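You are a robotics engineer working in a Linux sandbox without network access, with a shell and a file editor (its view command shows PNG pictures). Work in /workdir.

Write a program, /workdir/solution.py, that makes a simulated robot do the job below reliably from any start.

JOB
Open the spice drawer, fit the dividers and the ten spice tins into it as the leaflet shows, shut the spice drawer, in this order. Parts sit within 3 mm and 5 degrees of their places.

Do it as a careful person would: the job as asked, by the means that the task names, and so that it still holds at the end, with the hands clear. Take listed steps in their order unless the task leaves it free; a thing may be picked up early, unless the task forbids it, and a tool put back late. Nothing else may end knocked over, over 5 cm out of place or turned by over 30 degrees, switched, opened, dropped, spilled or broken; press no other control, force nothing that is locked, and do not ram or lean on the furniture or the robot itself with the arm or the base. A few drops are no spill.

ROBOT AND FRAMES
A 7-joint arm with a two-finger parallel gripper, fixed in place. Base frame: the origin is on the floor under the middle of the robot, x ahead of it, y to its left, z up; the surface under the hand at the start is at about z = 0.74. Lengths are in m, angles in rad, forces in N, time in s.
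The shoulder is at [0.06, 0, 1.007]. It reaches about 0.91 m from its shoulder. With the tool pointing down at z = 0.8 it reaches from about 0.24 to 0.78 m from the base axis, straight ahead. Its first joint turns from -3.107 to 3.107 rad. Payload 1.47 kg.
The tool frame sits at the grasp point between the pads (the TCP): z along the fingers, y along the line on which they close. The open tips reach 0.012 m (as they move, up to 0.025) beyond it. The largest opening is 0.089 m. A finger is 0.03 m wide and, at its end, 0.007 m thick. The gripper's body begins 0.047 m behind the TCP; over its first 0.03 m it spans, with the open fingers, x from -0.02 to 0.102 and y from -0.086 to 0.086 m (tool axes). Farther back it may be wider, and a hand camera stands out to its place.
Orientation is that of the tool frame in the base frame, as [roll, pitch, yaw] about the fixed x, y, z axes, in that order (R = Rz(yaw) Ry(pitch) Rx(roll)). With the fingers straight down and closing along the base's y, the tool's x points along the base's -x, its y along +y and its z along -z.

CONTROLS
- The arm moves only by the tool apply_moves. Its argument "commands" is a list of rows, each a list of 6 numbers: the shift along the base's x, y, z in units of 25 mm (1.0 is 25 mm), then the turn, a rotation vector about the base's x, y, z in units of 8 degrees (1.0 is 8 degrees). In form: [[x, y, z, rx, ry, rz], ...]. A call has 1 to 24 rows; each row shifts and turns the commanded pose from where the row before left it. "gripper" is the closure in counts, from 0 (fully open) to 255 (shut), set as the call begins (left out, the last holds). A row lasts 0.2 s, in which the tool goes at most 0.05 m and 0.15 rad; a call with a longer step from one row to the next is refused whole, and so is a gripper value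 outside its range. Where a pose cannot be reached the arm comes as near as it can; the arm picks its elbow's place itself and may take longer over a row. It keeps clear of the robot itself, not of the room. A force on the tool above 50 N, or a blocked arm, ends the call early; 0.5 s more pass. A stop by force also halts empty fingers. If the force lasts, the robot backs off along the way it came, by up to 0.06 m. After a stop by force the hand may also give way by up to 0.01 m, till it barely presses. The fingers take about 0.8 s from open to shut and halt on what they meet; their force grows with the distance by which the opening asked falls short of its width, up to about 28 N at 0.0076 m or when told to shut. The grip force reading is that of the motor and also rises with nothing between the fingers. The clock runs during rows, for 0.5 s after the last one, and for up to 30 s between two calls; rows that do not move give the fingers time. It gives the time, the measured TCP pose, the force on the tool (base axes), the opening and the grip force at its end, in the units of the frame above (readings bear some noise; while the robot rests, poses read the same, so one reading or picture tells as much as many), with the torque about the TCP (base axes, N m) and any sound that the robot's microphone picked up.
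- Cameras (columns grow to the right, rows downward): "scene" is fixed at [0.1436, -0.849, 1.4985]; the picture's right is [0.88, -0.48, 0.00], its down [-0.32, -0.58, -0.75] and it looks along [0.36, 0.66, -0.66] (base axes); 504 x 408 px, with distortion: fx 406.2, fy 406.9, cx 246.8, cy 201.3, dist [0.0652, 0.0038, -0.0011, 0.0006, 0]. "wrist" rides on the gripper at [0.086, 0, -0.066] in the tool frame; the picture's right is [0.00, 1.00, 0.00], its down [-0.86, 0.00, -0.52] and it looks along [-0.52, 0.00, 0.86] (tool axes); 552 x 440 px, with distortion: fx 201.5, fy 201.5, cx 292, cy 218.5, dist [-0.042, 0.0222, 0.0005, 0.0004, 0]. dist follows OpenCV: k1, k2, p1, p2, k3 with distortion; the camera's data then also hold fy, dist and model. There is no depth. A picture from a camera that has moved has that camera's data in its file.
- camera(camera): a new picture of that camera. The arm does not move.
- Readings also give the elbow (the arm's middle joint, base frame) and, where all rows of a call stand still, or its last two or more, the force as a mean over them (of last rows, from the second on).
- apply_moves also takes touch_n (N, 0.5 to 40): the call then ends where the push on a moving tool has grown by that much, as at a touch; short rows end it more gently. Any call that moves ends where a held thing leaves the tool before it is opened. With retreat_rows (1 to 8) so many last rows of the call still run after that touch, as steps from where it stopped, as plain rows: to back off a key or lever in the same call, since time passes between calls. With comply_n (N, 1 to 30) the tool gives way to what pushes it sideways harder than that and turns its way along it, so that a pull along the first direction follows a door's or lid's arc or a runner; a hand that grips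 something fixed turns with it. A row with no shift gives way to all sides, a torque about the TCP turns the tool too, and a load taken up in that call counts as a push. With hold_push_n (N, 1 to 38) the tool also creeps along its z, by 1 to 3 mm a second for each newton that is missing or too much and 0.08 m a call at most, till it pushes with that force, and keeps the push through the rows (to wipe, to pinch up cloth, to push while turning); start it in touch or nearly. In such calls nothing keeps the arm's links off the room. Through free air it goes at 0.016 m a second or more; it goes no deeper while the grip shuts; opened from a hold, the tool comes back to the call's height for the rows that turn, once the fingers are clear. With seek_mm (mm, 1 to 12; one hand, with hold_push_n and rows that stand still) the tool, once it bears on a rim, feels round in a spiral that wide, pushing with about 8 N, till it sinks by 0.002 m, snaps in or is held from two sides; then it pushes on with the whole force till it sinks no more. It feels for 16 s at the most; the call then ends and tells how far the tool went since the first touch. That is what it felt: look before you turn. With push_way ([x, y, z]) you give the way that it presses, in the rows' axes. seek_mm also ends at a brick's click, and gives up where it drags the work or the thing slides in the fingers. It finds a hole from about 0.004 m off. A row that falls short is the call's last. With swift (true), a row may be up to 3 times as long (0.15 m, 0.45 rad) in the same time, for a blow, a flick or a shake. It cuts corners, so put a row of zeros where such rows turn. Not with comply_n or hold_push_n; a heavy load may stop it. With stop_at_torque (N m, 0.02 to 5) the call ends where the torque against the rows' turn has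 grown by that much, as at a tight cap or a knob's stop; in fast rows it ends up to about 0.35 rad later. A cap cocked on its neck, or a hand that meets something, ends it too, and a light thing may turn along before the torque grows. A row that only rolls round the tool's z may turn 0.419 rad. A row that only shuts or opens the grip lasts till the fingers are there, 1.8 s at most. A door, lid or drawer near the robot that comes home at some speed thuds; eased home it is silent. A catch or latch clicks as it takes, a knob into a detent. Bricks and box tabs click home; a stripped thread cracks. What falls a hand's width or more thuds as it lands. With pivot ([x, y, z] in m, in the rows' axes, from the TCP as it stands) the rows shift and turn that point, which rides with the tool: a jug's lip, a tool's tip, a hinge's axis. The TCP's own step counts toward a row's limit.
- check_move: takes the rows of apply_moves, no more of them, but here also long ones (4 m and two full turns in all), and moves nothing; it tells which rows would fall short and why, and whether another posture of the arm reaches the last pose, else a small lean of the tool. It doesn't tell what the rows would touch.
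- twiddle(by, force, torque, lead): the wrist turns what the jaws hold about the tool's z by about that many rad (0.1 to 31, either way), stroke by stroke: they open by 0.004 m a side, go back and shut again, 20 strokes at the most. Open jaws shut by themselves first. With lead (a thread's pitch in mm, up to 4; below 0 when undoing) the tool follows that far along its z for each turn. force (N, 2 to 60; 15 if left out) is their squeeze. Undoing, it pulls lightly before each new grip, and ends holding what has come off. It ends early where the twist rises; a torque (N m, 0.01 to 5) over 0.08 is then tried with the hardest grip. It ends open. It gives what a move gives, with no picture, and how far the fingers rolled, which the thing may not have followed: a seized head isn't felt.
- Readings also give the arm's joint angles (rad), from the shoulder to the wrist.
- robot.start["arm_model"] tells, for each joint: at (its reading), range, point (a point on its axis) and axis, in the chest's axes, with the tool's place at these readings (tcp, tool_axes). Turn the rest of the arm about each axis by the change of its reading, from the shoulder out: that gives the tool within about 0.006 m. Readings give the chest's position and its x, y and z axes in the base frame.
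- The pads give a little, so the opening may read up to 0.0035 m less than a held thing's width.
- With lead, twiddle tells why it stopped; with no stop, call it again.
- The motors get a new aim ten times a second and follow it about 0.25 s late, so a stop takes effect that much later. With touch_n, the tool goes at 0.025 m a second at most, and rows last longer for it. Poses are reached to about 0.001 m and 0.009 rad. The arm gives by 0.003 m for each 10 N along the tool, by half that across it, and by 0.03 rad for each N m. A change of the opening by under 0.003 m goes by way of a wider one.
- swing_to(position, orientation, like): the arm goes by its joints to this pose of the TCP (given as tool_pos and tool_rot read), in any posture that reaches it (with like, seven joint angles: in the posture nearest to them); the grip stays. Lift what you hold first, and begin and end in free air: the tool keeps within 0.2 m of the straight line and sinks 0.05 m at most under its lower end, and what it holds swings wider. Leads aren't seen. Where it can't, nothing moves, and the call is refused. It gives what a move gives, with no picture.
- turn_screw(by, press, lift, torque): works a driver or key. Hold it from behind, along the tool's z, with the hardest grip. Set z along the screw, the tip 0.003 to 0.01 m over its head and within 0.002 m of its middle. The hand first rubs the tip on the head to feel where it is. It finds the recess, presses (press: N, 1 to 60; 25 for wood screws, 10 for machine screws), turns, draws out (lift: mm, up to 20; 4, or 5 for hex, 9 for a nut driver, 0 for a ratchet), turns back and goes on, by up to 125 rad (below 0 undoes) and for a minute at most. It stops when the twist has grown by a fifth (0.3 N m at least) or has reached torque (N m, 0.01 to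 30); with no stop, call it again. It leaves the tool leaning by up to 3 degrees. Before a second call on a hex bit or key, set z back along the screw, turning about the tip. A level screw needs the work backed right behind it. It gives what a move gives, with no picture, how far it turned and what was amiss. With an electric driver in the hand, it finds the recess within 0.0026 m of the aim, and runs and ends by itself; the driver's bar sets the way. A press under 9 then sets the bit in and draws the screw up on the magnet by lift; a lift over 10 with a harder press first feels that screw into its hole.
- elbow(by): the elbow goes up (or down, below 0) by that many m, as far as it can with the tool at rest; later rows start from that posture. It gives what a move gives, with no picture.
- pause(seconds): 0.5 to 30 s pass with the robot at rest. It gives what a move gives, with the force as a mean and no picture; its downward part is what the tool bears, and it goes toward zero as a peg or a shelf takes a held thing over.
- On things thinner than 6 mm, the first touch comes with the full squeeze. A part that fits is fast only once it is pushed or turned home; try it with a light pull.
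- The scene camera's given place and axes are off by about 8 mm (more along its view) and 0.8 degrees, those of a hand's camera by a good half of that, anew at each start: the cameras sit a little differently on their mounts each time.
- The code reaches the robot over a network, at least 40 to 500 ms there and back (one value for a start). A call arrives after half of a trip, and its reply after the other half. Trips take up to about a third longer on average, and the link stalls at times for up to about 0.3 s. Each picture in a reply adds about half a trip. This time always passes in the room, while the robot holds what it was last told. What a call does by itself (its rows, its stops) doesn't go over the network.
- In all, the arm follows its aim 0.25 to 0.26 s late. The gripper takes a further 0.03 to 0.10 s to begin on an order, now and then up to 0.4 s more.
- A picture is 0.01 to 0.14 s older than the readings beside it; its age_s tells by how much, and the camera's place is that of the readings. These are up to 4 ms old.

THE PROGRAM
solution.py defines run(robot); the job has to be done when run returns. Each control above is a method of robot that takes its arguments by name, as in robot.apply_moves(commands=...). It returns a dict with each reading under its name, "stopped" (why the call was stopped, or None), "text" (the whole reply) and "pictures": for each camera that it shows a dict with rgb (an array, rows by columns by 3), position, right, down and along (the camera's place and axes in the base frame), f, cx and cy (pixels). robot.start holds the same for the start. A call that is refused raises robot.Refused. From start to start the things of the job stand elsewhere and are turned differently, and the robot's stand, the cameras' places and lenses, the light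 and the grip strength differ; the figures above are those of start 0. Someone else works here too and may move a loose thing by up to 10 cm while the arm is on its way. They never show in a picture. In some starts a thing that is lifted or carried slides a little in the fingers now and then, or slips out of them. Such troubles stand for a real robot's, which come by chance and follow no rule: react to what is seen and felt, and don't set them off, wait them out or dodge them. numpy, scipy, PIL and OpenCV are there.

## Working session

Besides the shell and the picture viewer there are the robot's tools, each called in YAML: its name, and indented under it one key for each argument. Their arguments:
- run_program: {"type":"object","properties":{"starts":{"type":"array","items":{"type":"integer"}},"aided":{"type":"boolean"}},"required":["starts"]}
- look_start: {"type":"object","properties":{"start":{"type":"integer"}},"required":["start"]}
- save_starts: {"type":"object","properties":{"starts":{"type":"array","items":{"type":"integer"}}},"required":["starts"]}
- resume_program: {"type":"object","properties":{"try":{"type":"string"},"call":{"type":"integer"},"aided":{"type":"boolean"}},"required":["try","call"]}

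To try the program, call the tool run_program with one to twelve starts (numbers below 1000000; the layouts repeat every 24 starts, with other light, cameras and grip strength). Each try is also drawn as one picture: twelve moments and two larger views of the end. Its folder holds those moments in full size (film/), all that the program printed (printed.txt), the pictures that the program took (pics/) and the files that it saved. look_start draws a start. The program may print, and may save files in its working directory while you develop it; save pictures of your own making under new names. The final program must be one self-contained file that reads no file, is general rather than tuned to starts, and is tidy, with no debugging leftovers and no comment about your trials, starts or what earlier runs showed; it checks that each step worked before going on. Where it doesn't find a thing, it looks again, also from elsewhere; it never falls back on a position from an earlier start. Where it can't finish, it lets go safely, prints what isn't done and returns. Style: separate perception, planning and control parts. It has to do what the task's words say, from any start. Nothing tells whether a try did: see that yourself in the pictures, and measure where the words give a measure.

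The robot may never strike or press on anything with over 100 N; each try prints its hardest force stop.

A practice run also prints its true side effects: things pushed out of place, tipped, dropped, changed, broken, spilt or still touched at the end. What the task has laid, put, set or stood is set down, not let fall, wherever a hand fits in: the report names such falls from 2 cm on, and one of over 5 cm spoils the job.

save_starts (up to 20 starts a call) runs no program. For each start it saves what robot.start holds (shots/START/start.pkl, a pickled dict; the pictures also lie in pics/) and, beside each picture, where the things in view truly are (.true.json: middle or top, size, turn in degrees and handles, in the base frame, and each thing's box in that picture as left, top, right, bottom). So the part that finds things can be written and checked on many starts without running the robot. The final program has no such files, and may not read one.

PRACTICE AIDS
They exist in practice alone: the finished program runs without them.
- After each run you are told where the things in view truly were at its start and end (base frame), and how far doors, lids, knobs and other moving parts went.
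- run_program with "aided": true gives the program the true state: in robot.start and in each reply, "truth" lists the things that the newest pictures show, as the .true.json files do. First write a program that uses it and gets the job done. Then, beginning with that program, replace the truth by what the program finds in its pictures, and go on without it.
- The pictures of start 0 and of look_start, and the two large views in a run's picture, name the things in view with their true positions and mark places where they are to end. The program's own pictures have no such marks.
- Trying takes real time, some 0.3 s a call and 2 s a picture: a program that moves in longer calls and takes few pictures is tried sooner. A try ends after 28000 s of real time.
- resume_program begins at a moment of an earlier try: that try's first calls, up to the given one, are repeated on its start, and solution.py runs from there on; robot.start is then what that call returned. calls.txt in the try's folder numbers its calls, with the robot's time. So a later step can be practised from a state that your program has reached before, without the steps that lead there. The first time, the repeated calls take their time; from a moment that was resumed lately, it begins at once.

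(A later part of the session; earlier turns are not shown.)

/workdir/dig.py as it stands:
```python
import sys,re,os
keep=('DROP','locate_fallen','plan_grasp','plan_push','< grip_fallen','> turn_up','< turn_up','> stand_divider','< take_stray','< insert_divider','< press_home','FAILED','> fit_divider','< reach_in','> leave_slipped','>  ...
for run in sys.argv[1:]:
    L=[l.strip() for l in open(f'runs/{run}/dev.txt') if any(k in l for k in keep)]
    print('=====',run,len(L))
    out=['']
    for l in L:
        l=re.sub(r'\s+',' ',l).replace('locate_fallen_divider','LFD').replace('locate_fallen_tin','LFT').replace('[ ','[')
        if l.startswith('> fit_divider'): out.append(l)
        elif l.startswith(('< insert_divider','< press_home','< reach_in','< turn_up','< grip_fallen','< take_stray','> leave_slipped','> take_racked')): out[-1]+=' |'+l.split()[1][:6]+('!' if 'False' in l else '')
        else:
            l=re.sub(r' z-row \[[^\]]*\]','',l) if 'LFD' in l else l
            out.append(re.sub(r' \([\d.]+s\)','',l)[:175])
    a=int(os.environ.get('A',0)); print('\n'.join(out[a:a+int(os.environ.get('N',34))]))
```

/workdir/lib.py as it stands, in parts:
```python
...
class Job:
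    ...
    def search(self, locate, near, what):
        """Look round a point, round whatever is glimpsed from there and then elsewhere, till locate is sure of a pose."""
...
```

View /workdir/v74.png

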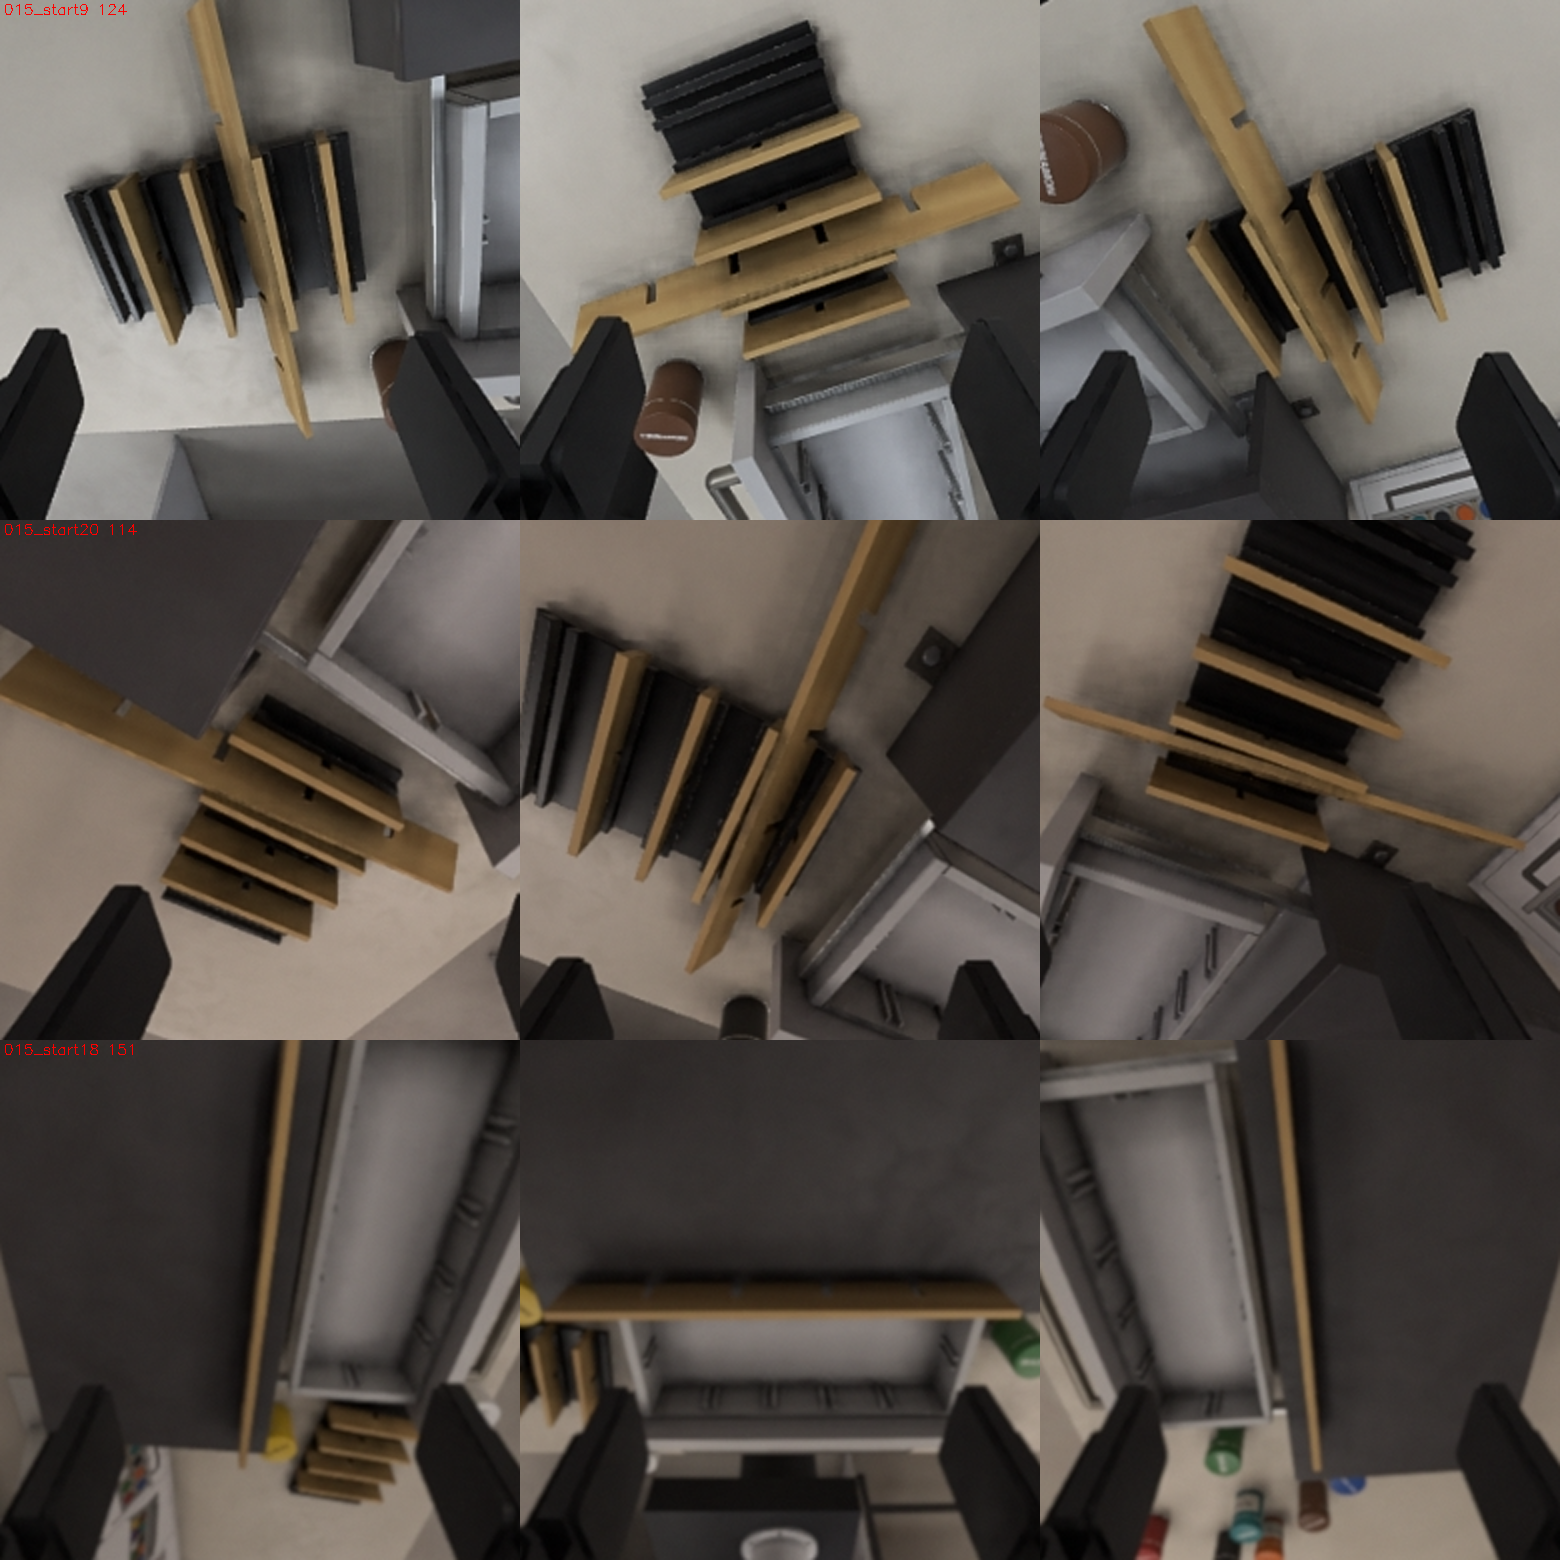

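```bash
cd /workdir && N=26 python dig.py 015_start0 015_start4 015_start2 | cut -c1-170
```

```text
===== 015_start0 73

> fit_dividers #105
> fit_divider 0 #105 |take_r
DROP at [526.4 299.7 909.9] after 5 |leave_
= LFD True P[552.1 352. 761.6]y138.5 err[0.1 1. -1.4] true [(-42.0, 90, [0.76, 0.766])]
= plan_grasp w40 o56 P[595.8 313.4 786.5]y-41.5 in part [-58.3 -24.9 0. ] lean [-0. 0. 0.] cost 0.59 |reach_ |grip_f
> turn_up P[-59.1 -0. 16.5]y180.0 0.3130 #128 |turn_u
> stand_divider P[0. 0. 28.7]y180.0 0.3130 #144 |take_s |insert |press_
> fit_divider 1 #173 |take_r
DROP at [471.2 347.6 895.8] after 2 |leave_
= LFD True P[490.9 315.7 762.1]y155.9 err[-0.1 -0.3 -0.9] true [(-25.0, 90, [0.76, 0.766])]
= plan_grasp None |take_r |insert
= LFD True P[490.6 315.3 761.6]y155.5 err[-0.4 -0.7 -1.4] true [(-25.0, 90, [0.76, 0.766])] |press_
> fit_divider 2 #223
= plan_grasp None |take_r
DROP at [440.9 171.1 897.4] after 5 |leave_
= LFD True P[490.9 315.6 761.5]y-24.7 err[-0.1 -0.4 -1.5] true [(-25.0, 90, [0.76, 0.766])]
= LFD True P[433.8 164.1 741.1]y167.6 err[-0.2 0.1 -1.9] true [(-13.0, 90, [0.74, 0.746])]
= plan_grasp None
= plan_grasp None
= plan_grasp w40 o56 P[569.6 280.8 784.4]y154.1 in part [61. 23. -1.3] lean [4.9 23.7 -0. ] cost 1.13
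= plan_push w0 o0 P[494.5 323.2 795.5]y-24.7 in part [0. 34.1 -8.4] lean [-18.4 8.5 0. ] cost 0.00 [27.2 -12.6 0. ] |reach_
= LFD True P[491. 315.6 762.1]y-24.3 err[0. -0.4 -0.9] true [(-25.0, 90, [0.76, 0.766])]
= LFD True P[433.3 164.5 741.6]y167.7 err[-0.7 0.5 -1.4] true [(-13.0, 90, [0.74, 0.746])]
= plan_grasp None
= plan_grasp None
===== 015_start4 99

> drag_rack P[471.1 397.5 0. ]y-13.6 #16
> fit_dividers #82
> fit_divider 0 #82 |take_r
DROP at [489.9 476. 910.4] after 2 |leave_
= LFD True P[498.3 493.7 756.6]y165.9 err[-0.7 -0.3 1.6] true [(-14.0, 131, [0.74, 0.771])]
= plan_grasp w6 o28 P[584.8 454.7 777.7]y165.9 in part [-93.3 4.5 -27. ] lean [27. -6.4 0. ] cost 2.61 |reach_ |grip_f
> stand_divider P[94.1 -0. 29.6]y-0.0 0.3130 #104
= LFD True P[619.6 33.1 855. ]y94.7 err[-0.4 0.1 -2. ] true [(-85.0, 90, [0.854, 0.86])]
= plan_grasp w40 o56 P[615.6 32.8 879.8]y94.7 in part [0. 24.8 -3.9] lean [0.3 -4. 0. ] cost 0.45 |reach_ |grip_f
> turn_up P[0.7 0. 21.5]y-0.0 0.3130 #124 |turn_u
> stand_divider P[0. 0. 28.7]y180.0 0.3130 #139 |take_s |insert |press_
> fit_divider 1 #163 |take_r
DROP at [467.3 276.8 894.3] after 8 |leave_
= LFD True P[520.5 284.3 757.1]y-174.7 err[-0.5 0.3 -0.9] true [(5.0, 35, [0.74, 0.776])]
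= plan_grasp w6 o28 P[562.1 301.6 779.3]y5.3 in part [-43.2 -0. 25.7] lean [-31.1 -3.2 0. ] cost 0.22 |reach_ |grip_f
> stand_divider P[-45.2 0. 26.9]y180.0 0.1210 #190 |take_s |insert |press_
> fit_divider 2 #220 |take_r
DROP at [440.1 400.7 841.7] after 0 |leave_
= LFD True P[466.5 374.9 762.5]y167.6 err[-0.5 -0.1 -0.5] true [(-13.0, 90, [0.76, 0.766])]
= plan_grasp None |take_r |insert
= LFD True P[466.9 375.5 761.9]y166.9 err[-0.1 -0.5 -1.1] true [(-13.0, 90, [0.76, 0.766])] |press_
> fit_divider 3 #278
= plan_grasp None
= plan_grasp w40 o56 P[385.1 393.5 785.7]y166.9 in part [58.8 -23.7 1.1] lean [-4.2 -18.1 0. ] cost 0.90
= plan_push w0 o0 P[477.2 378.5 796.3]y76.9 in part [-9.4 -34.3 -5.3] lean [5.2 22.2 -0. ] cost 0.00 [-29.2 6.8 0. ] |reach_
===== 015_start2 112

> drag_rack P[585.3 349.4 0. ]y20.4 #16 |leave_
= LFT True P[530.8 272.1 771.3]y-80.1 axis [88.3 -27.5 38.1] err[1.8 -0.9 0.3] true [(-137.0, 70, [0.731, 0.811])] |leave_
= LFT True P[531.1 271.8 771.3]y15.2 axis [88.2 -27.6 38.2] err[2.1 -1.2 0.3] true [(-137.0, 70, [0.731, 0.811])]
= LFT True P[531.2 271.8 771.5]y15.3 axis [88.9 -25.7 37.9] err[2.2 -1.2 0.5] true [(-137.0, 70, [0.731, 0.811])]
= plan_grasp w46 o66 P[535.8 271.7 784.5]y-7.5 in part [-9.9 3.5 9.1] lean [5.4 -0.7 0. ] cost 0.88 |reach_ |grip_f
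> fit_dividers #170
> fit_divider 0 #170 |take_r
DROP at [559.7 428.1 879.6] after 1 |leave_
= LFD True P[552.6 459.2 752.4]y27.7 err[0.6 -0.8 -1.6] true [(28.0, 124, [0.74, 0.767])]
= plan_grasp w40 o46 P[531.2 458.5 775.8]y27.7 in part [-19.2 -24.5 -6.1] lean [-22.2 -11.8 0. ] cost 0.71 |reach_ |grip_f
> turn_up P[19.3 -0. 22.7]y0.0 0.3130 #192 |turn_u
> stand_divider P[0. 0. 28.7]y180.0 0.3130 #203 |take_s |insert |press_
> fit_divider 1 #231 |take_r
DROP at [543.1 376.6 867.4] after 1 |leave_
= LFD True P[578.5 369.8 762.2]y-158.4 err[0.5 -1.2 -0.8] true [(21.0, 90, [0.76, 0.766])]
= plan_grasp None |take_r
= LFD True P[578.3 369.7 762.7]y21.8 err[0.3 -1.3 -0.3] true [(21.0, 90, [0.76, 0.766])]
= LFD True P[614. 312.3 770.2]y-159.9 err[0. -0.7 2.2] true [(20.0, 0, [0.748, 0.788])]
= plan_grasp None
= LFD True P[578.2 370.3 761.3]y21.6 err[0.2 -0.7 -1.7] true [(21.0, 90, [0.76, 0.766])]
= LFD True P[614.2 312.4 769.9]y-159.9 err[0.2 -0.6 1.9] true [(20.0, 0, [0.748, 0.788])]
= plan_grasp None |take_s |insert
= LFD True P[578.2 370.3 761.7]y21.3 err[0.2 -0.7 -1.3] true [(21.0, 90, [0.76, 0.766])] |press_
> fit_divider 2 #333
= plan_grasp None |take_r
```

```bash
cd /workdir && N=24 python dig.py 015_start8 015_start15 | cut -c1-170;  N=40 python dig.py 015_start6 | cut -c1-170; grep -h "50 N\|STOP.*limit\|force on the tool was\|STOP" runs/015_start18/dev.txt runs/015_start6/dev.txt | grep -v "changed by" | cut -c1-260 | head
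```

```text
===== 015_start8 96

> drag_rack P[545.9 292.2 0. ]y-0.4 #16
> fit_dividers #103
> fit_divider 0 #103 |take_r
DROP at [548.1 243.3 910. ] after 7 |leave_
= LFD True P[535.5 302.3 767.1]y-0.5 err[-0.5 0.3 0.1] true [(0.0, 27, [0.748, 0.786])]
= LFD True P[535.7 302.6 769.1]y-0.7 err[-0.3 0.6 2.1] true [(0.0, 27, [0.748, 0.786])]
= plan_grasp w6 o20 P[457.7 293.4 793.4]y-0.7 in part [-78.1 -0. 25.8] lean [23. 0.2 -0. ] cost 0.40 |reach_ |grip_f
> stand_divider P[78.3 -0. 24.7]y0.0 0.3130 #132 |take_s |insert |press_
> fit_divider 1 #157 |take_r
DROP at [514.6 332.6 842.6] after 0 |leave_
= LFD True P[542.7 316. 760.8]y0.1 err[0.7 -1. -2.2] true [(0.0, 90, [0.76, 0.766])]
= plan_grasp None |take_r |insert
= LFD True P[542.2 316.7 762.3]y0.3 err[0.2 -0.3 -0.7] true [(0.0, 90, [0.76, 0.766])] |press_
> fit_divider 2 #205
= plan_grasp w40 o56 P[541.9 315.4 787.4]y0.3 in part [0. 24.6 5.5] lean [-0.1 -0.8 0. ] cost 0.59 |reach_ |grip_f
> turn_up P[0.6 -0. 21.9]y-0.0 0.1210 #210
DROP at [509.2 131.6 888.7] after 9 |leave_
= LFD True P[535.2 157.8 796. ]y-136.0 err[0.2 0.8 -1. ] true [(45.0, 112, [0.74, 0.855])]
= plan_grasp w40 o56 P[535.6 177. 811.8]y-124.9 in part [4.7 -24.4 2.6] lean [-51.6 -5.9 0. ] cost 0.57 |reach_ |grip_f
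> turn_up P[0.5 0. 22.3]y0.0 0.1210 #227 |turn_u
> stand_divider P[0. 0. 28.7]y180.0 0.1210 #238 |take_s |insert!
> stand_divider P[31.3 -0.5 24.7]y180.0 0.1210 #291 |take_s |insert!
> stand_divider P[30.7 0.7 24.2]y180.0 0.1210 #350 |take_s |insert!
===== 015_start15 105

> fit_dividers #112
> fit_divider 0 #112 |take_r
DROP at [503. 394.2 910.8] after 3 |leave_
= LFD True P[503.1 422. 752.7]y166.8 err[0.1 0. -0.3] true [(-13.0, 122, [0.74, 0.766])]
= plan_grasp w40 o56 P[443.5 444.8 776.5]y-13.2 in part [63.3 24.5 -5.7] lean [-21.2 5.1 0. ] cost 0.94 |reach_ |grip_f
> turn_up P[61.8 -0. 22.6]y180.0 0.3130 #137 |turn_u
> stand_divider P[0. 0. 28.7]y180.0 0.3130 #148 |take_s |insert |press_
> fit_divider 1 #173 |take_r
DROP at [462.3 362.4 842.6] after 0 |leave_
= LFD True P[496.2 371.7 763.1]y167.2 err[0.2 0.7 0.1] true [(-13.0, 90, [0.76, 0.766])]
= plan_grasp w40 o56 P[496.2 371.7 788. ]y-12.8 in part [0. 24.9 -0. ] lean [0. -0. 0.] cost 0.30 |reach_ |grip_f
> turn_up P[-0.9 -0. 20.9]y180.0 0.1210 #196 |turn_u
> stand_divider P[0. 0. 28.7]y180.0 0.1210 #208 |take_s |insert |press_
> fit_divider 2 #245 |take_r
DROP at [457.9 250.8 893. ] after 5 |leave_
= LFD True P[496.5 253.6 767.8]y166.0 err[-0.5 1.6 1.8] true [(-13.0, 143, [0.748, 0.783])]
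= plan_grasp w6 o28 P[561.6 252.8 786.5]y-14.0 in part [-62.7 0.8 25.6] lean [-28.3 8.8 0. ] cost 0.53 |reach_ |grip_f
> stand_divider P[-63.3 0. 27.5]y180.0 0.1210 #270 |take_s |insert!
> stand_divider P[30.5 0.3 23.7]y-180.0 0.1210 #329 |take_s |insert!
> stand_divider P[31.2 0.7 21.1]y180.0 0.1210 #376 |take_s |insert!
> stand_divider P[30.8 0.6 24.6]y-180.0 0.1210 #427 |take_s |insert!
> stand_divider P[31.5 -0.4 23.5]y-180.0 0.1210 #474 |take_s |insert!
> stand_divider P[30.8 0.2 23.9]y180.0 0.1210 #522 |take_s |insert!
===== 015_start6 139
 |leave_
> fit_dividers #73
> fit_divider 0 #73 |take_r
DROP at [-27.5 669.1 916.7] after 4 |leave_
= LFD True P[-21.6 726.1 778.4]y20.3 err[0.4 0.1 -2.6] true [(20.0, 76, [0.74, 0.822])]
= plan_grasp w6 o28 P[107.7 748.9 817.3]y-137.7 in part [134.6 3.1 25.1] lean [34.8 31.6 -0. ] cost 1.79 |reach_
= LFD True P[-26.2 731.4 777. ]y30.5 err[-0.2 0.4 -1. ] true [(30.0, 72, [0.74, 0.815])]
= plan_grasp w40 o56 P[-42.4 725.6 794.2]y43.3 in part [-13.3 20. 3.8] lean [18.8 -45.1 0. ] cost 1.24 |reach_ |grip_f
> turn_up P[-0.6 0. 16.7]y0.0 0.3130 #110 |turn_u
> stand_divider P[0. 0. 28.7]y180.0 0.3130 #122 |take_s |insert |press_
> fit_divider 1 #153 |take_r
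DROP at [72.5 619.1 890.7] after 6 |leave_
= LFD True P[49.2 613. 763.6]y39.4 err[0.2 -0. -1.4] true [(40.0, 24, [0.74, 0.789])]
= plan_grasp w6 o28 P[31.6 611.3 785.9]y39.4 in part [-12.2 -0. 25.7] lean [-13.9 -18.7 0. ] cost 0.06 |reach_ |grip_f
> stand_divider P[12.3 -0. 27.5]y0.0 0.1210 #175 |take_s |insert |press_
> fit_divider 2 #199 |take_r
DROP at [38.6 680.9 908. ] after 2 |leave_
= LFD True P[50.1 700.9 769. ]y59.1 err[1.1 0.9 1. ] true [(60.0, 0, [0.748, 0.788])] |take_s |insert |press_
> fit_divider 3 #257 |take_r
DROP at [116.9 607.2 909.9] after 5 |leave_
= LFD True P[100.7 601.1 755. ]y10.3 err[0.7 0.1 0. ] true [(10.0, 130, [0.74, 0.77])]
= plan_grasp None
> drag_rack P[-81.1 693.9 0. ]y59.7 #274
= LFD True P[18.2 586.8 740.3]y52.5 err[0.2 -0.2 -2.7] true [(52.0, 90, [0.74, 0.746])]
= LFD True P[18.5 586.6 740.2]y52.3 err[0.5 -0.4 -2.8] true [(52.0, 90, [0.74, 0.746])]
= plan_grasp w40 o56 P[-9.7 550.1 765.1]y52.3 in part [-46.1 24.9 -0. ] lean [0. 0. -0.] cost 0.53 |reach_ |grip_f
> turn_up P[44.8 0. 24.1]y0.0 0.1210 #300 |turn_u
> stand_divider P[0. 0. 28.7]y180.0 0.1210 #313 |take_s |insert |press_
> fit_divider 4 #337 |take_r
DROP at [-23.8 625.3 894.7] after 3 |leave_
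= LFD True P[20.3 642.7 753. ]y62.2 err[0.3 0.7 0. ] true [(63.0, 122, [0.74, 0.766])]
= plan_grasp w40 o56 P[28.1 640.9 777.2]y62.2 in part [2. 24.5 -6.7] lean [10.5 20.3 -0. ] cost 0.63 |reach_
= LFD True P[24.7 641.6 751.2]y60.1 err[-0.3 1.6 4.2] true [(61.0, 103, [0.74, 0.755])]
= plan_grasp w40 o50 P[35.8 644.5 774.7]y59.6 in part [7.9 24.9 -1.6] lean [12.2 19.4 -0. ] cost 0.39 |reach_
= LFD True P[7.6 654.4 760. ]y59.8 err[-0.4 3.4 12. ] true [(60.0, 105, [0.74, 0.756])]
= plan_grasp w40 o56 P[16.8 648.9 782.5]y59.8 in part [-0. -24.9 -0. ] lean [12.9 22. -0. ] cost 0.30 |reach_
= LFD True P[-12.1 664.4 757.3]y-120.0 err[-0.1 1.4 9.3] true [(60.0, 105, [0.74, 0.756])]
= plan_grasp None
= plan_grasp w40 o56 P[-51.2 594.2 780.9]y60.0 in part [55.4 23.6 -1.2] lean [17.1 -9.9 0. ] cost 0.91
= plan_push w0 o0 P[-4.2 659.8 791.6]y60.0 in part [0. 34.3 -9.2] lean [11.1 19.2 -0. ] cost 0.00 [-15. -26. 0.] |reach_
    #94 t181 to [ 371.5 -103.3  808. ] err [ 5.8  0.  -0.1] [-0.1 -0.2 -0. ] F[0.1, -0.2, 0.1] T[-0.04, -0.24, 0.0] w14.7 q3 -0.34 q7 0.02 spice drawer in tool [-55.9 -74.2  90.5] tilt None STOP row 10: the force on the tool changed b
          #127 t268 to [621.  -83.2 879.7] err [ 0.3  0.7 19.2] [-0.1  0.2  0.1] F[-0.2, -0.7, 1.0] T[-0.05, 0.0, 0.0] w6.1 q3 -0.09 q7 1.40 long divider in tool [-82.5   0.1  24.9] tilt 180 STOP row 21: the force on the tool changed b
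        #144 t314 to [ 391.5 -104.1  838.2] err [ 5.2 -0.7 11.4] [-0.5 -2.5  0.9] F[-2.2, -0.2, 1.9] T[0.0, -0.05, -0.01] w41.0 q3 0.07 q7 0.09 STOP row 1: the force on the tool passed its
      #149 t322 to [ 372.5 -104.3  808.3] err [ 5.1 -0.  -0.6] [-0.3  0.1 -0.1] F[0.2, -0.7, -0.1] T[-0.07, 0.22, 0.1] w14.8 q3 0.06 q7 -0.02 spice drawer in tool [-57.1 -74.5  90. ] tilt None STOP row 12: the force on the tool changed b
          #159 t345 to [620.9   1.1 879.6] err [ 0.1  0.4 25.3] [-0.4 -0.2  0. ] F[-0.9, 0.3, 0.1] T[0.07, -0.02, -0.02] w5.7 q3 0.54 q7 1.74 long divider in tool [ 0.2  0.1 30.9] tilt 180 STOP row 19: the force on the tool changed b
      #208 t481 to [ 372.5 -104.2  808.4] err [ 4.3 -0.2  0.8] [-0.  -0.1 -0. ] F[0.4, -0.1, 0.1] T[-0.26, 0.12, 0.01] w14.7 q3 1.66 q7 1.00 spice drawer in tool [-56.1 -74.3  92.2] tilt None STOP row 11: the force on the tool changed b
          #230 t544 to [620.9  -0.2 879.9] err [ 1.  0. 20.] [ 0.5 -0.2  0.2] F[-0.6, 0.2, 0.9] T[-0.21, 0.02, -0.06] w5.9 q3 -0.45 q7 1.42 long divider in tool [ 0.1 -0.  25.9] tilt 180 STOP row 21: the force on the tool changed b
          #254 t608 to [620.9   0.5 878.9] err [ 1.  -0.4 24.8] [0.6 0.2 0.2] F[-0.3, -0.8, 0.2] T[-0.07, -0.05, 0.03] w6.0 q3 -0.42 q7 1.44 long divider in tool [-0.7 -0.2 29.7] tilt 180 STOP row 20: the force on the tool changed b
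          #277 t674 to [620.9   0.6 878.9] err [ 0.7 -1.8 22.2] [-0.1 -0.   0.2] F[0.7, -0.7, 0.9] T[0.13, -0.04, -0.04] w5.9 q3 -0.38 q7 1.46 long divider in tool [-1.3 -0.4 27.1] tilt 180 STOP row 20: the force on the tool changed b
          #301 t737 to [620.9  -0.7 878.3] err [ 0.9 -0.8 22.2] [ 0.4 -0.1  0.2] F[0.1, 0.1, 0.8] T[0.29, 0.0, 0.01] w6.2 q3 -0.35 q7 1.46 long divider in tool [-1.4 -0.2 26.5] tilt 180 STOP row 20: the force on the tool changed b
```

```bash
cd /workdir && grep -n -A12 "= plan_push" runs/015_start0/dev.txt | head -16 | cut -c1-230; echo; grep -n -A9 "= plan_push" runs/015_start4/dev.txt | head -10 | cut -c1-230;  echo; grep -n -B14 -A6 "passed its" runs/015_start18/dev.txt | cut -c1-250 | head -60; grep -n -B6 -A3 "passed its" runs/015_start6/dev.txt | cut -c1-250
```

```text
406:          = plan_push w0 o0 P[494.5 323.2 795.5]y-24.7 in part [ 0.  34.1 -8.4] lean [-18.4   8.5   0. ] cost 0.00 [ 27.2 -12.6   0. ] (9.6s)
407-          > reach_in . #257
408-            #258 t621 to [503.2 342.1 851.8] err [ 2.6 -1.9 -2.3] [0.  0.1 0.3] F[0.2, -0.8, 0.8] T[0.02, 0.02, -0.01] w0.0 q3 0.87 q7 1.50 
409-            #259 t623 to [498.1 331.1 819. ] err [-1.4 -1.3  0.6] [0.  0.1 0.3] F[0.1, 0.3, 0.3] T[0.01, 0.0, 0.0] w0.0 q3 0.89 q7 1.54 
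410-            #260 t624 to [498.1 331.1 819. ] err [-0.9 -0.2  0.7] [0.  0.1 0.3] F[-0.3, -0.5, -0.3] T[0.02, 0.03, 0.03] w0.0 q3 0.89 q7 1.54 
411-            #261 t626 to [494.5 323.2 795.5] err [-0.2 -0.2 -0.4] [0.1 0.1 0.2] F[0.1, 0.2, 0.3] T[0.0, 0.01, 0.06] w0.0 q3 0.87 q7 1.55 
412-          < reach_in True
413-          #262 t629 to [494.4 323.2 795.5] err [-1.2 -1.8 -5.2] [0.2 0.  0.2] F[-0.07, 0.31, 2.66] T[0.02, -0.04, 0.0] w0.0 q3 0.86 q7 1.55 
414-          #263 t631 to [520.4 308.8 790.3] err [-0.6  0.2 -0.3] [-0.2  0.1 -0.1] F[-2.8, 0.1, 6.5] T[-0.01, 0.03, -0.01] w0.0 q3 0.83 q7 1.49 
415-          #264 t633 to [528.6 327.9 846.3] err [-0.4 -1.8 -2.1] [-0.  -0.   0.1] F[0.2, -0.5, 0.3] T[-0.02, 0.01, 0.03] w0.0 q3 0.83 q7 1.45 
416-    > find_stray SP[490.9 315.6 761.5]y-24.7 #264
417-      #265 t636 to [523.9 278.  931.5] err [-0.2 -0.2 -1.7] [-0.2 -0.2 -0.2] F[0.14, 0.16, 0.24] T[0.04, -0.02, 0.04] w88.4 q3 1.03 q7 1.69 
418-      #267 t640 to [531.3 345.1 931.5] err [-0.1  0.1  1.1] [ 0.1  0.2 -0.2] F[0.16, 0.1, -0.07] T[0.0, -0.02, -0.03] w88.4 q3 1.21 q7 0.44 
--
436:          = plan_push w0 o0 P[494.2 322.6 795.9]y-24.3 in part [ 0.  33.8 -7.7] lean [-16.8   7.6   0. ] cost 0.00 [ 27.3 -12.3   0. ] (8.6s)
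437-          > reach_in . #279

432:          = plan_push w0 o0 P[477.2 378.5 796.3]y76.9 in part [ -9.4 -34.3  -5.3] lean [ 5.2 22.2 -0. ] cost 0.00 [-29.2   6.8   0. ] (9.0s)
433-          > reach_in . #278
434-            #279 t667 to [499.8 373.2 851.6] err [-0.8  0.2 -0.4] [-0.  -0.1  0. ] F[-0.1, -0.2, 0.0] T[-0.02, -0.01, 0.0] w0.0 q3 0.32 q7 -0.74 
435-            #280 t669 to [486.6 376.3 819.3] err [-0.1  0.3 -0. ] [-0.1 -0.   0. ] F[0.1, 0.1, -0.1] T[0.03, 0.01, 0.0] w0.0 q3 0.32 q7 -0.74 
436-            #281 t671 to [477.2 378.5 796.3] err [ 1.  -0.6 -0.7] [-0.1 -0.   0. ] F[0.3, 0.5, -0.2] T[0.01, 0.0, -0.01] w0.0 q3 0.32 q7 -0.74 
437-          < reach_in True
438-          #282 t674 to [477.5 378.3 796.1] err [-1.6  0.1 -6.1] [-0.1 -0.1  0. ] F[-0.02, -1.2, 2.34] T[-0.06, 0.02, 0.02] w0.0 q3 0.32 q7 -0.74 
439-          #283 t676 to [446.7 385.2 790. ] err [-1.7  0.8  0.2] [ 0.   0.1 -0. ] F[-0.3, 0.3, 0.5] T[0.01, -0.01, -0.01] w0.0 q3 0.34 q7 -0.72 
440-          #284 t678 to [467.6 380.9 845.5] err [ 1.3 -1.2 -0.6] [ 0.1 -0.1  0. ] F[-0.3, 0.4, -0.6] T[-0.01, 0.0, 0.01] w0.0 q3 0.34 q7 -0.72 
441-    > find_stray SP[466.9 375.5 761.9]y166.9 #284

213-      > take_stray SP[620.9   0.4 874. ]y-90.0 P[620.9   0.4 897.7]y90.0 #130
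214-        #132 t279 to [620.9   0.4 957.7] err [ 0.1 -0.6 -0.3] [-0.1 -0.  -0.1] F[-0.18, -0.05, 0.03] T[0.03, 0.0, 0.0] w28.2 q3 0.31 q7 -1.50 
215-        > take_standing P[620.9   0.4 897.7]y90.0 P[620.9   0.4 874. ]y-90.0 0.3130 . [SP[620.9   0.4 874. ]y-90.0] #133
216-          = fit_standing_divider moved [-0.  -0.1  0. ] -0.1 sup 0.59 err[-0.2  0.5  0. ] (0.2s)
217-    > find_stray SP[620.9   0.4 874. ]y-90.0 #133
218-      #135 t286 to [ 625.3  -49.4 1044. ] err [-0.  -0.9 -0.2] [ 0.1 -0.1  0.4] F[-0.16, -0.21, 0.07] T[0.01, 0.03, 0.01] w88.4 q3 -0.07 q7 1.37 
219-      #137 t289 to [ 670.9    0.5 1044. ] err [-1.6 -1.7 -0.3] [-0.  -0.   0.1] F[-0.11, -0.25, 0.16] T[-0.01, -0.05, -0.01] w88.4 q3 0.14 q7 0.03 
220-      #139 t292 to [ 625.3   50.2 1044. ] err [-0.3 -0.7 -0.4] [ 0.2 -0.1  0. ] F[0.18, -0.01, -0.07] T[-0.02, -0.01, 0.04] w88.4 q3 0.42 q7 -1.31 
221-      = locate_drawer 159.58 from 175.56 true [0.175] (2.0s)
222-      = locate_fallen_divider True P[620.1   0.3 875.6]y90.3 z-row [-1.2 14.7 98.9] err[-0.9  0.3  1.6] true [(-90.0, 180, [0.854, 0.894])] (9.6s)
223-    > slide_drawer 0.1750 #140
224-      #142 t312 to [ 391.5 -104.1  898.2] err [-1.6  1.6 -1.2] [0.1 0.1 0.2] F[-0.2, -0.1, -0.7] T[0.02, -0.01, 0.0] w35.7 q3 0.10 q7 0.33 
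225-      > take P[ 391.5 -104.1  808.2]y-80.9 0.0140 0.0360 0.0020 #142
226-        #143 t312 to [ 391.5 -104.1  838.2] err [ 5.5 -0.4 13.1] [-0.5 -1.9  0.9] F[-0.7, 7.8, 24.3] T[-0.04, -0.87, 0.28] w38.0 q3 0.08 q7 0.12 
227:        #144 t314 to [ 391.5 -104.1  838.2] err [ 5.2 -0.7 11.4] [-0.5 -2.5  0.9] F[-2.2, -0.2, 1.9] T[0.0, -0.05, -0.01] w41.0 q3 0.07 q7 0.09 STOP row 1: the force on the tool passed its
228-        #145 t314 to [ 391.5 -104.1  838.2] err [ 0.1 -0.1 -0.6] [-0.5 -2.2  0.8] F[0.6, 0.5, 0.8] T[0.05, -0.01, -0.01] w41.0 q3 0.07 q7 0.05 
229-        #146 t316 to [ 391.5 -104.1  808.2] err [ 1.2 -0.6  0.5] [-0.2  0.1 -0.2] F[0.5, -0.7, -1.0] T[0.0, -0.02, 0.02] w41.0 q3 0.07 q7 0.00 
230-      < take True
231-      #148 t319 to [ 384.5 -104.3  808.3] err [ 0.7 -0.2 -0.9] [-0.3  0.1 -0.1] F[2.1, 0.6, 0.2] T[0.0, 0.22, 0.0] w14.8 q3 0.07 q7 -0.01 spice drawer in tool [-57.3 -75.   90. ] tilt None 
232-      #149 t322 to [ 372.5 -104.3  808.3] err [ 5.1 -0.  -0.6] [-0.3  0.1 -0.1] F[0.2, -0.7, -0.1] T[-0.07, 0.22, 0.1] w14.8 q3 0.06 q7 -0.02 spice drawer in tool [-57.1 -74.5  90. ] tilt None STOP row 12: the force on the tool changed b
233-      #151 t324 to [ 377.6 -104.3  898.2] err [-0.   0.6  0.1] [-0.2  0.1 -0.2] F[0.4, 0.7, -0.7] T[0.02, -0.03, -0.01] w36.2 q3 0.06 q7 0.35 
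--
566-      > take_stray SP[620.9   0.4 874. ]y-90.0 P[620.9   0.4 897.7]y90.0 #415
567-        #417 t1044 to [620.9   0.4 957.7] err [ 0.8  0.9 -0.6] [-0.2 -0.1 -0.3] F[-0.01, 0.16, -0.15] T[0.05, 0.03, 0.0] w27.8 q3 -0.47 q7 -1.67 
568-        > take_standing P[620.9   0.4 897.7]y90.0 P[620.9   0.4 874. ]y-90.0 0.3130 . [SP[620.9   0.4 874. ]y-90.0] #418
569-          = fit_standing_divider moved [-0.1  1.   0. ] 0.1 sup 0.50 [622.    0.5 874. ] (0.2s)
570-    > find_stray SP[620.9   0.4 874. ]y-90.0 #418
571-      #420 t1052 to [ 625.3  -49.4 1044. ] err [ 1.3 -0.1  0.3] [ 0.  -0.1  0.3] F[-0.3, 0.02, -0.16] T[0.0, -0.02, -0.01] w88.2 q3 -0.98 q7 1.15 
572-      #422 t1055 to [ 670.9    0.5 1044. ] err [ 0.3 -0.7  0.5] [-0.2 -0.1 -0. ] F[0.7, 0.4, 0.6] T[0.01, 0.0, 0.0] w88.2 q3 -0.62 q7 -0.16 
573-      #424 t1058 to [ 625.3   50.2 1044. ] err [-0.4 -0.8  0.2] [ 0.1 -0.2 -0.2] F[-0.7, 0.5, -0.2] T[-0.01, -0.02, -0.02] w88.2 q3 -0.41 q7 -1.48 
574-      = locate_drawer 159.49 from 173.86 true [] (2.2s)
575-      = locate_fallen_divider True P[621.    0.3 875.9]y90.5 z-row [-0.9 14.7 98.9] [621.    0.3 875.9] true [] (11.0s)
576-    > slide_drawer 0.1750 #425
577-      #427 t1079 to [ 391.6 -104.1  898.2] err [ 0.6  0.8 -0.5] [0.  0.  0.2] F[-0.1, -0.1, 0.4] T[0.01, -0.01, 0.02] w36.2 q3 -0.62 q7 0.65 
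578-      > take P[ 391.6 -104.1  808.2]y-80.9 0.0140 0.0360 0.0020 #427
579-        #428 t1080 to [ 391.6 -104.1  838.2] err [ 6.  -0.5 12.2] [-0.5 -2.6  1. ] F[-1.4, 9.6, 34.2] T[-0.05, -1.12, 0.3] w39.6 q3 -0.84 q7 0.40 
580:        #429 t1081 to [ 391.6 -104.1  838.2] err [ 5.8 -0.9 11.6] [-0.5 -3.2  1.1] F[-0.3, -0.2, 0.4] T[-0.03, -0.04, -0.03] w52.6 q3 -0.86 q7 0.37 STOP row 1: the force on the tool passed its
581-        #430 t1082 to [ 391.6 -104.1  838.2] err [ 6.  -1.7 12.6] [-0.5 -1.8  0.6] F[2.5, 8.3, 27.3] T[-0.08, -0.93, 0.26] w44.6 q3 -0.83 q7 0.42 
582-        #431 t1083 to [ 391.6 -104.1  808.2] err [ 6.  -1.5 42.6] [-0.6 -2.   0.4] F[0.4, -0.1, 2.4] T[0.0, -0.06, 0.04] w40.8 q3 -0.83 q7 0.42 STOP row 1: the force on the tool changed by
583-        #432 t1084 to [ 397.6 -105.8  910.8] err [ 0.4 -1.1  0.5] [-0.  -0.1 -0.1] F[0.2, 0.4, -0.1] T[0.01, 0.0, 0.01] w40.8 q3 -0.62 q7 0.65 
584-      < take False
585-    > fetch_divider 0.3130 #432
586-      = plan_grasp w6 o20 P[624.7   0.5 901.3]y-89.5 in part [ 0.   0.  25.7] lean [-0.6  8.4  0. ] cost 0.00 (3.3s)
```

```bash
cd /workdir && grep -n "def locate_drawer" -B32 -A22 src/b_see.py; grep -h "= locate_drawer" runs/015*/dev.txt | python -c "
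import sys,re,numpy as np
E=[];n=0
for l in sys.stdin:
    m=re.search(r'drawer (\S+) from (\S+) true \[(.*)\]',l)
    if m[1]=='None': n+=1
    elif m[3]: E.append(float(m[1])-float(m[3])*1e3)
E=np.array(E);print(len(E),n,np.percentile(abs(E),[50,90,99]),np.sort(E[abs(E)>2]).round(1))
"
```

```text
332-    return cabinet.world(points), tangents @ cabinet.R.T
333-
334-
335-def furniture_hiders(cabinet, slide):
336-    case, _, *drawer = furniture_solids(cabinet, slide)
337-    return [case, *drawer[:5], drawer[6]]
338-
339-
340-def calibrate(shut_views, open_views, cabinet, slide, reaches, solids=()):
341-    """Fit the cabinet's frame, the drawer's slide and the wrist camera's mount to views from several sides."""
342-    def state(values, view):
343-        return Pose.upright(values[0], values[1], 0, values[2]), values[3] if view in open_views else 0.0
344-
345-    views = [*shut_views, *open_views]
346-    fit = fit_edges(views, lambda values, view: furniture_edges(*state(values, view), view),
347-                    [*cabinet.p[:2], cabinet.yaw, slide], [0.02, 0.02, 0.05, 0.01], reaches,
348-                    lambda values, view: [*furniture_hiders(*state(values, view)), *solids], views[0].camera)
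349-    return state(fit.values, None)[0], fit.values[3], fit
350-
351-
352-def measure_slide(view, cabinet, slide, solids=(), reaches=(5, 3, 2)):
353-    """How far the drawer stands out, given a guess within a few millimetres."""
354-    def outline(values, view):
355-        points, tangents = lines(furniture_outline(slide, cabinet.local(view.eye))[1], 0.005)
356-        across = np.abs(tangents[:, 1]) > 0.9
357-        return cabinet.world(points[across] + (slide - values[0]) * X), tangents[across] @ cabinet.R.T
358-
359-    fit = fit_edges([view], outline, [slide], [0.01], reaches,
360-                    lambda values, view: [*furniture_hiders(cabinet, values[0]), *solids])
361-    return fit.values[0], fit
362-
363-
364:def locate_drawer(view, cabinet, slide, solids):
365-    """How far the drawer stands out: about as far as expected, unless the view plainly shows it elsewhere; None if it shows neither."""
366-    value, fit = best_of([measure_slide(view, cabinet, slide + more, solids) for more in (0, -0.006, -0.012)])
367-    if fit.support < 0.9:
368-        fits = [measure_slide(view, cabinet, guess, solids) for guess in np.linspace(0, TRAVEL, 30)]
369-        elsewhere, other = max(fits, key=lambda pair: pair[1].support * pair[1].count)
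370-        if other.support > max(0.78, fit.support + 0.12):
371-            value, fit = elsewhere, other
372-    return value if fit.support > 0.55 and fit.count > (110 if max(slide, value) > TRAVEL / 2 else 45) else None
373-
374-
375-def table_colour(views, cabinet, slide):
376-    plane = Plane(cabinet.at_height(TABLE_Z), (TABLE_X[0] + 0.03, 0.15), (TABLE_Y[0] + 0.03, TABLE_Y[1] - 0.03), 0.01)
377-    solids = furniture_solids(cabinet, slide)
378-    return np.median(np.vstack([view.colours(plane.points)[view.sees(plane.points, solids)] for view in views]), 0)
379-
380-
381-# ======================================================================================
382-# Perception: tins
383-# ======================================================================================
384-
385-def colour_miss(colour, name):
386-    """How unlike a tin's lid a relative colour is; shade and a white sheen count for little."""
395 70 [0.62   0.956  5.9354] [-15.7 -15.7 -15.5 -15.4  -5.3]
```

```bash
cd /workdir && sed -n 1,262p src/b_see.py
```

```text
# ======================================================================================
# Perception: pictures
# ======================================================================================

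class Camera:
    """A camera's error on its mount: a shift and a turn in its own axes."""

    def __init__(self):
        self.error = np.zeros(6)


class View:
    """One picture. A wrist picture also knows the tool's pose and where the hand blocks the sight."""

    def __init__(self, picture, camera, on_tool=None, opening=0.0):
        self.rgb = np.asarray(picture["rgb"], np.float32)
        self.camera = camera
        self.given = Pose(np.array(picture["position"], float),
                          Rotation.from_matrix(np.column_stack(
                              [picture[k] for k in ("right", "down", "along")])).as_matrix())
        self.focal = np.array([picture["f"], picture.get("fy", picture["f"])], float)
        self.centre = np.array([picture["cx"], picture["cy"]], float)
        self.dist = np.array(picture.get("dist", np.zeros(5)), float)
        self.tool = None if on_tool is None else self.given @ on_tool.inverse()
        self.usable = np.zeros(self.rgb.shape[:2], np.uint8)
        self.usable[3:-3, 3:-3] = 1
        if self.tool is not None:
            self.mask_hand(opening)

    def mask_hand(self, opening):
        hand = np.zeros_like(self.usable)
        for solid in finger_solids(self.tool, opening):
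            outline = cv2.convexHull(self.project(solid.corners()).astype(np.float32))
            cv2.fillConvexPoly(hand, np.round(outline).astype(np.int32), 1)
        hand[int(self.project(self.tool.world(BODY_RIM))[1]):] = 1
        margin = 7 if self.camera.error.any() else 21
        self.usable[cv2.dilate(hand, np.ones((margin, margin), np.uint8)) > 0] = 0

    def mixed(self, matrix):
        """The same view with its colour channels mixed."""
        other = copy(self)
        other.rgb = self.rgb @ matrix.astype(np.float32)
        return other

    def pose(self, error=None):
        return self.given.nudged(self.camera.error if error is None else error)

    @property
    def eye(self):
        return self.pose().p

    def project(self, points, error=None):
        q = self.pose(error).local(points)
        x, y = np.moveaxis(q[..., :2] / np.maximum(q[..., 2:], 1e-3), -1, 0)
        r2 = np.minimum(x * x + y * y, 5.0)
        k1, k2, p1, p2, k3 = self.dist
        radial = 1 + r2 * (k1 + r2 * (k2 + r2 * k3))
        bent = np.stack([x * radial + 2 * p1 * x * y + p2 * (r2 + 2 * x * x),
                         y * radial + 2 * p2 * x * y + p1 * (r2 + 2 * y * y)], -1)
        return np.clip(bent * self.focal + self.centre, -1e4, 1e4)

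    def rays(self):
        """The direction in which each pixel looks, row by row."""
        pixels = np.indices(self.usable.shape, np.float32)[::-1].reshape(2, -1).T
        flat = cv2.undistortPoints(((pixels - self.centre) / self.focal)[:, None], np.eye(3), self.dist)[:, 0]
        return unit(np.column_stack([flat, np.ones(len(flat))])) @ self.pose().R.T

    def pixel_numbers(self, points):
        columns, rows = np.round(self.project(points)).astype(int).T
        return np.ravel_multi_index((rows, columns), self.usable.shape, mode="clip")

    def sees(self, points, solids=()):
        """Which of these points are in the picture and hidden neither by the hand nor by the solids."""
        points = np.asarray(points, float)
        flat, eye = points.reshape(-1, 3), self.eye
        seen = (self.usable.flat[self.pixel_numbers(flat)] > 0) & (self.pose().local(flat)[:, 2] > 0.01)
        for solid in solids:
            seen[seen] = ~solid.hides(eye, flat[seen])
        return seen.reshape(points.shape[:-1])

    def pick(self, pixels):
        pixels = np.asarray(pixels, np.float32)
        grid = pixels.reshape(-1, pixels.shape[-2], 2)
        values = cv2.remap(self.rgb, grid, None, cv2.INTER_CUBIC, borderMode=cv2.BORDER_REPLICATE)
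        return values.reshape(pixels.shape[:-1] + (3,))

    def colours(self, points):
        return self.pick(self.project(points))


class Plane:
    """A grid on the xy plane of a frame, onto which pictures are rectified."""

    def __init__(self, frame, x_range, y_range, step):
        self.frame, self.step = frame, step
        x, y = np.meshgrid(np.arange(*x_range, step), np.arange(*y_range, step))
        self.points = frame.world(np.stack([x, y, np.zeros_like(x)], -1))

    def edge_field(self, view, solids=(), faint=0.02):
        """Edge directions as doubled angles (complex, of size 0 to 1), and where the view sees the plane."""
        seen = view.sees(self.points, solids)
        image = np.log(cv2.GaussianBlur(np.maximum(view.colours(self.points), 0), (0, 0), 0.8) + 25)
        slope = (cv2.Sobel(image, -1, 1, 0) + 1j * cv2.Sobel(image, -1, 0, 1)) / 8
        directions = (slope ** 2).sum(-1) / ((np.abs(slope) ** 2).sum(-1) + faint ** 2)
        return directions * seen, seen

    def stamp(self, offsets, weights):
        """A correlation kernel with these weights at these xy offsets."""
        half = int(np.abs(offsets).max() / self.step) + 2
        kernel = np.zeros((2 * half + 1,) * 2, np.asarray(weights).dtype)
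        columns, rows = (np.round(offsets[:, :2] / self.step).astype(int) + half).T
        np.add.at(kernel, (rows, columns), weights)
        return kernel / len(offsets)

    def mean_over(self, image, offsets):
        """At each grid point, the mean of the image over a pattern of offsets."""
        return correlate(image, self.stamp(offsets, np.ones(len(offsets))))

    def agreement(self, directions, offsets, normals):
        """At each grid point, how well the edges there follow an outline with these normal angles."""
        kernel = self.stamp(offsets, np.exp(2j * normals))
        return correlate(directions.real, kernel.real) + correlate(directions.imag, kernel.imag)

    def best_pose(self, yaws, score_turned):
        """The frame on the floor, and its score, at which a pattern turned by R scores best."""
        best = (None, -np.inf)
        for yaw in yaws:
            score = score_turned(turn((yaw - self.frame.yaw) * Z))
            if score.max() > best[1]:
                best = (Pose.upright(*self.points.reshape(-1, 3)[score.argmax()][:2], 0, yaw), float(score.max()))
        return best

    def peaks(self, score, apart, least):
        """Local maxima as (score, point), the best first."""
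        tops = (score == ndimage.maximum_filter(score, int(2 * apart / self.step) + 1)) & (score > least)
        return sorted(zip(score[tops], self.points[tops]), key=lambda peak: -peak[0])


def correlate(image, kernel):
    return cv2.filter2D(image.astype(np.float32), -1, kernel.astype(np.float32), borderType=cv2.BORDER_CONSTANT)


def circle(radius, count=48):
    angles = np.arange(count) * 2 * np.pi / count
    return radius * np.column_stack([np.cos(angles), np.sin(angles), 0 * angles]), angles


def disc(radius):
    return np.vstack([circle(radius * share, count)[0] for share, count in ((0.35, 8), (0.7, 16), (1, 24))])


# ======================================================================================
# Perception: fitting models to edges
# ======================================================================================

def lines(segments, step):
    """Points along segments, each with its segment's direction."""
    points, tangents = [], []
    for start, end in np.asarray(segments, float):
        count = max(2, int(np.linalg.norm(end - start) / step + 0.01))
        points.append(start + np.outer((np.arange(count) + 0.5) / count, end - start))
        tangents.append(np.tile(unit(end - start), (count, 1)))
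    return np.vstack(points), np.vstack(tangents)


def find_edges(view, pixels, normals, reach):
    """For each pixel, the offset along its normal of the best edge within reach, and whether there is one."""
    offsets = np.arange(-reach - 1, reach + 1.01, 0.25)
    along = normals[:, None, ::-1] * (-1, 1)
    ladder = pixels[:, None] + offsets[None, :, None] * normals[:, None]
    profile = np.mean([view.pick(ladder + k * along) for k in (-1.2, 0, 1.2)], 0)
    slope = 4 * np.linalg.norm(ndimage.gaussian_filter1d(profile, 2.5, axis=1, order=1, mode="nearest"), axis=2)
    before, here, after = slope[:, 2:-4], slope[:, 3:-3], slope[:, 4:-2]
    merit = np.where((here >= before) & (here > after), np.sqrt(here), 0) * np.exp(-0.5 * (offsets[3:-3] / reach) ** 2)
    best = np.arange(len(pixels)), merit.argmax(1)
    a, b, c = before[best], here[best], after[best]
    found = (merit[best] > 0) & (b > 1.5 + 0.02 * np.abs(profile).mean((1, 2)))
    return offsets[3:-3][best[1]] + 0.25 * np.clip(0.5 * (a - c) / (a - 2 * b + c - 1e-9), -1, 1), found


@dataclass
class Fit:
    values: np.ndarray
    support: float      # share of the model's visible outline that lies on an edge
    count: int          # visible points on the outline


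def fit_edges(views, outline, start, spread, reaches, solids=lambda values, view: (), camera=None):
    """Adjust a model's values, within about their spread, till its outline lies on the views' edges.

    outline(values, view) gives points and tangents; solids(values, view) gives what may hide them.
    With a camera, that camera's error on its mount is adjusted along with the values.
    """
    size = len(start)
    x, prior, spread = np.array(start, float), np.array(start, float), np.array(spread, float)
    if camera is not None:
        x, prior, spread = np.r_[x, camera.error], np.r_[prior, np.zeros(6)], np.r_[spread, [0.004] * 3, [0.008] * 3]
    marks, count = [], 0

    def misses(x):
        error = None if camera is None else x[size:]
        return np.concatenate([((view.project(outline(x[:size], view)[0][index], error) - edge) * normal).sum(1)
                               for view, index, edge, normal in marks])

    for reach in reaches:
        marks, count = [], 0
        for view in views:
            points, tangents = outline(x[:size], view)
            pixels = view.project(points)
            along = view.project(points + 1e-3 * tangents) - pixels
            index = np.flatnonzero(view.sees(points, solids(x[:size], view)) & (np.linalg.norm(along, axis=1) > 0.05))
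            if len(index):
                normals = unit(along[index])[:, ::-1] * (-1, 1)
                offsets, found = find_edges(view, pixels[index], normals, reach)
                marks.append((view, index[found], (pixels[index] + offsets[:, None] * normals)[found], normals[found]))
                count += len(index)
        if sum(len(mark[1]) for mark in marks) < 2 * len(x):
            return Fit(x[:size], 0.0, count)
        miss = misses(x)
        slopes = np.column_stack([(misses(x + 1e-4 * step) - miss) / 1e-4 for step in np.eye(len(x))])
        step = np.zeros(len(x))
        for _ in range(8):
            weighted = slopes.T / (1 + ((miss + slopes @ step) / max(0.25 * reach, 0.4)) ** 2)
            step = -np.linalg.solve(weighted @ slopes + np.diag(spread ** -2), weighted @ miss + (x - prior) / spread ** 2)
        x = x + step
        if camera is not None:
            camera.error = x[size:]
    return Fit(x[:size], float((np.abs(misses(x)) < 0.9).sum() / count), count)


def fit_pose(views, guess, outline, spread, reaches, solids=(), own_solid=None):
    """Fit a rigid thing. outline(eye) is in its own frame; spread covers its shift and turn, 0 meaning held fixed."""
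    free = np.flatnonzero(spread)
    shapes = {view: outline(guess.local(view.eye)) for view in views}

    def pose(values):
        return guess.nudged(np.bincount(free, values, 6))

    def placed(values, view):
        at, (points, tangents) = pose(values), shapes[view]
        return at.world(points), tangents @ at.R.T

    def hiding(values, view):
        return [*solids, own_solid(pose(values))] if own_solid else solids

    fit = fit_edges(views, placed, np.zeros(len(free)), np.asarray(spread)[free], reaches, hiding)
    return pose(fit.values), fit


def fit_held(view, guess, outline, own_solid=None, edge_on=False):
    """Where a part sits in the fingers now: it may have slid along them or swung about the closing axis.

    A part that is seen edge on shows neither, and is fitted only sideways and lengthwise.
    """
    spread = (0.003, 0.001, 0, 0, 0, 0.004) if edge_on else (0.003, 0.001, 0.004, 0.004, 0.03, 0.004)
    fits = [fit_pose([view], guess.shifted(slid * view.tool.R[:, 2]), outline, spread, (6, 4, 3, 2), own_solid=own_solid)
            for slid in ((0,) if edge_on else (0, 0.004, 0.008, 0.012))]
    return max(fits, key=lambda pair: pair[1].support + 0.03 * (pair is fits[0]) - np.linalg.norm(turn_vector(guess.R.T @ pair[0].R)))


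def best_of(fits):
```

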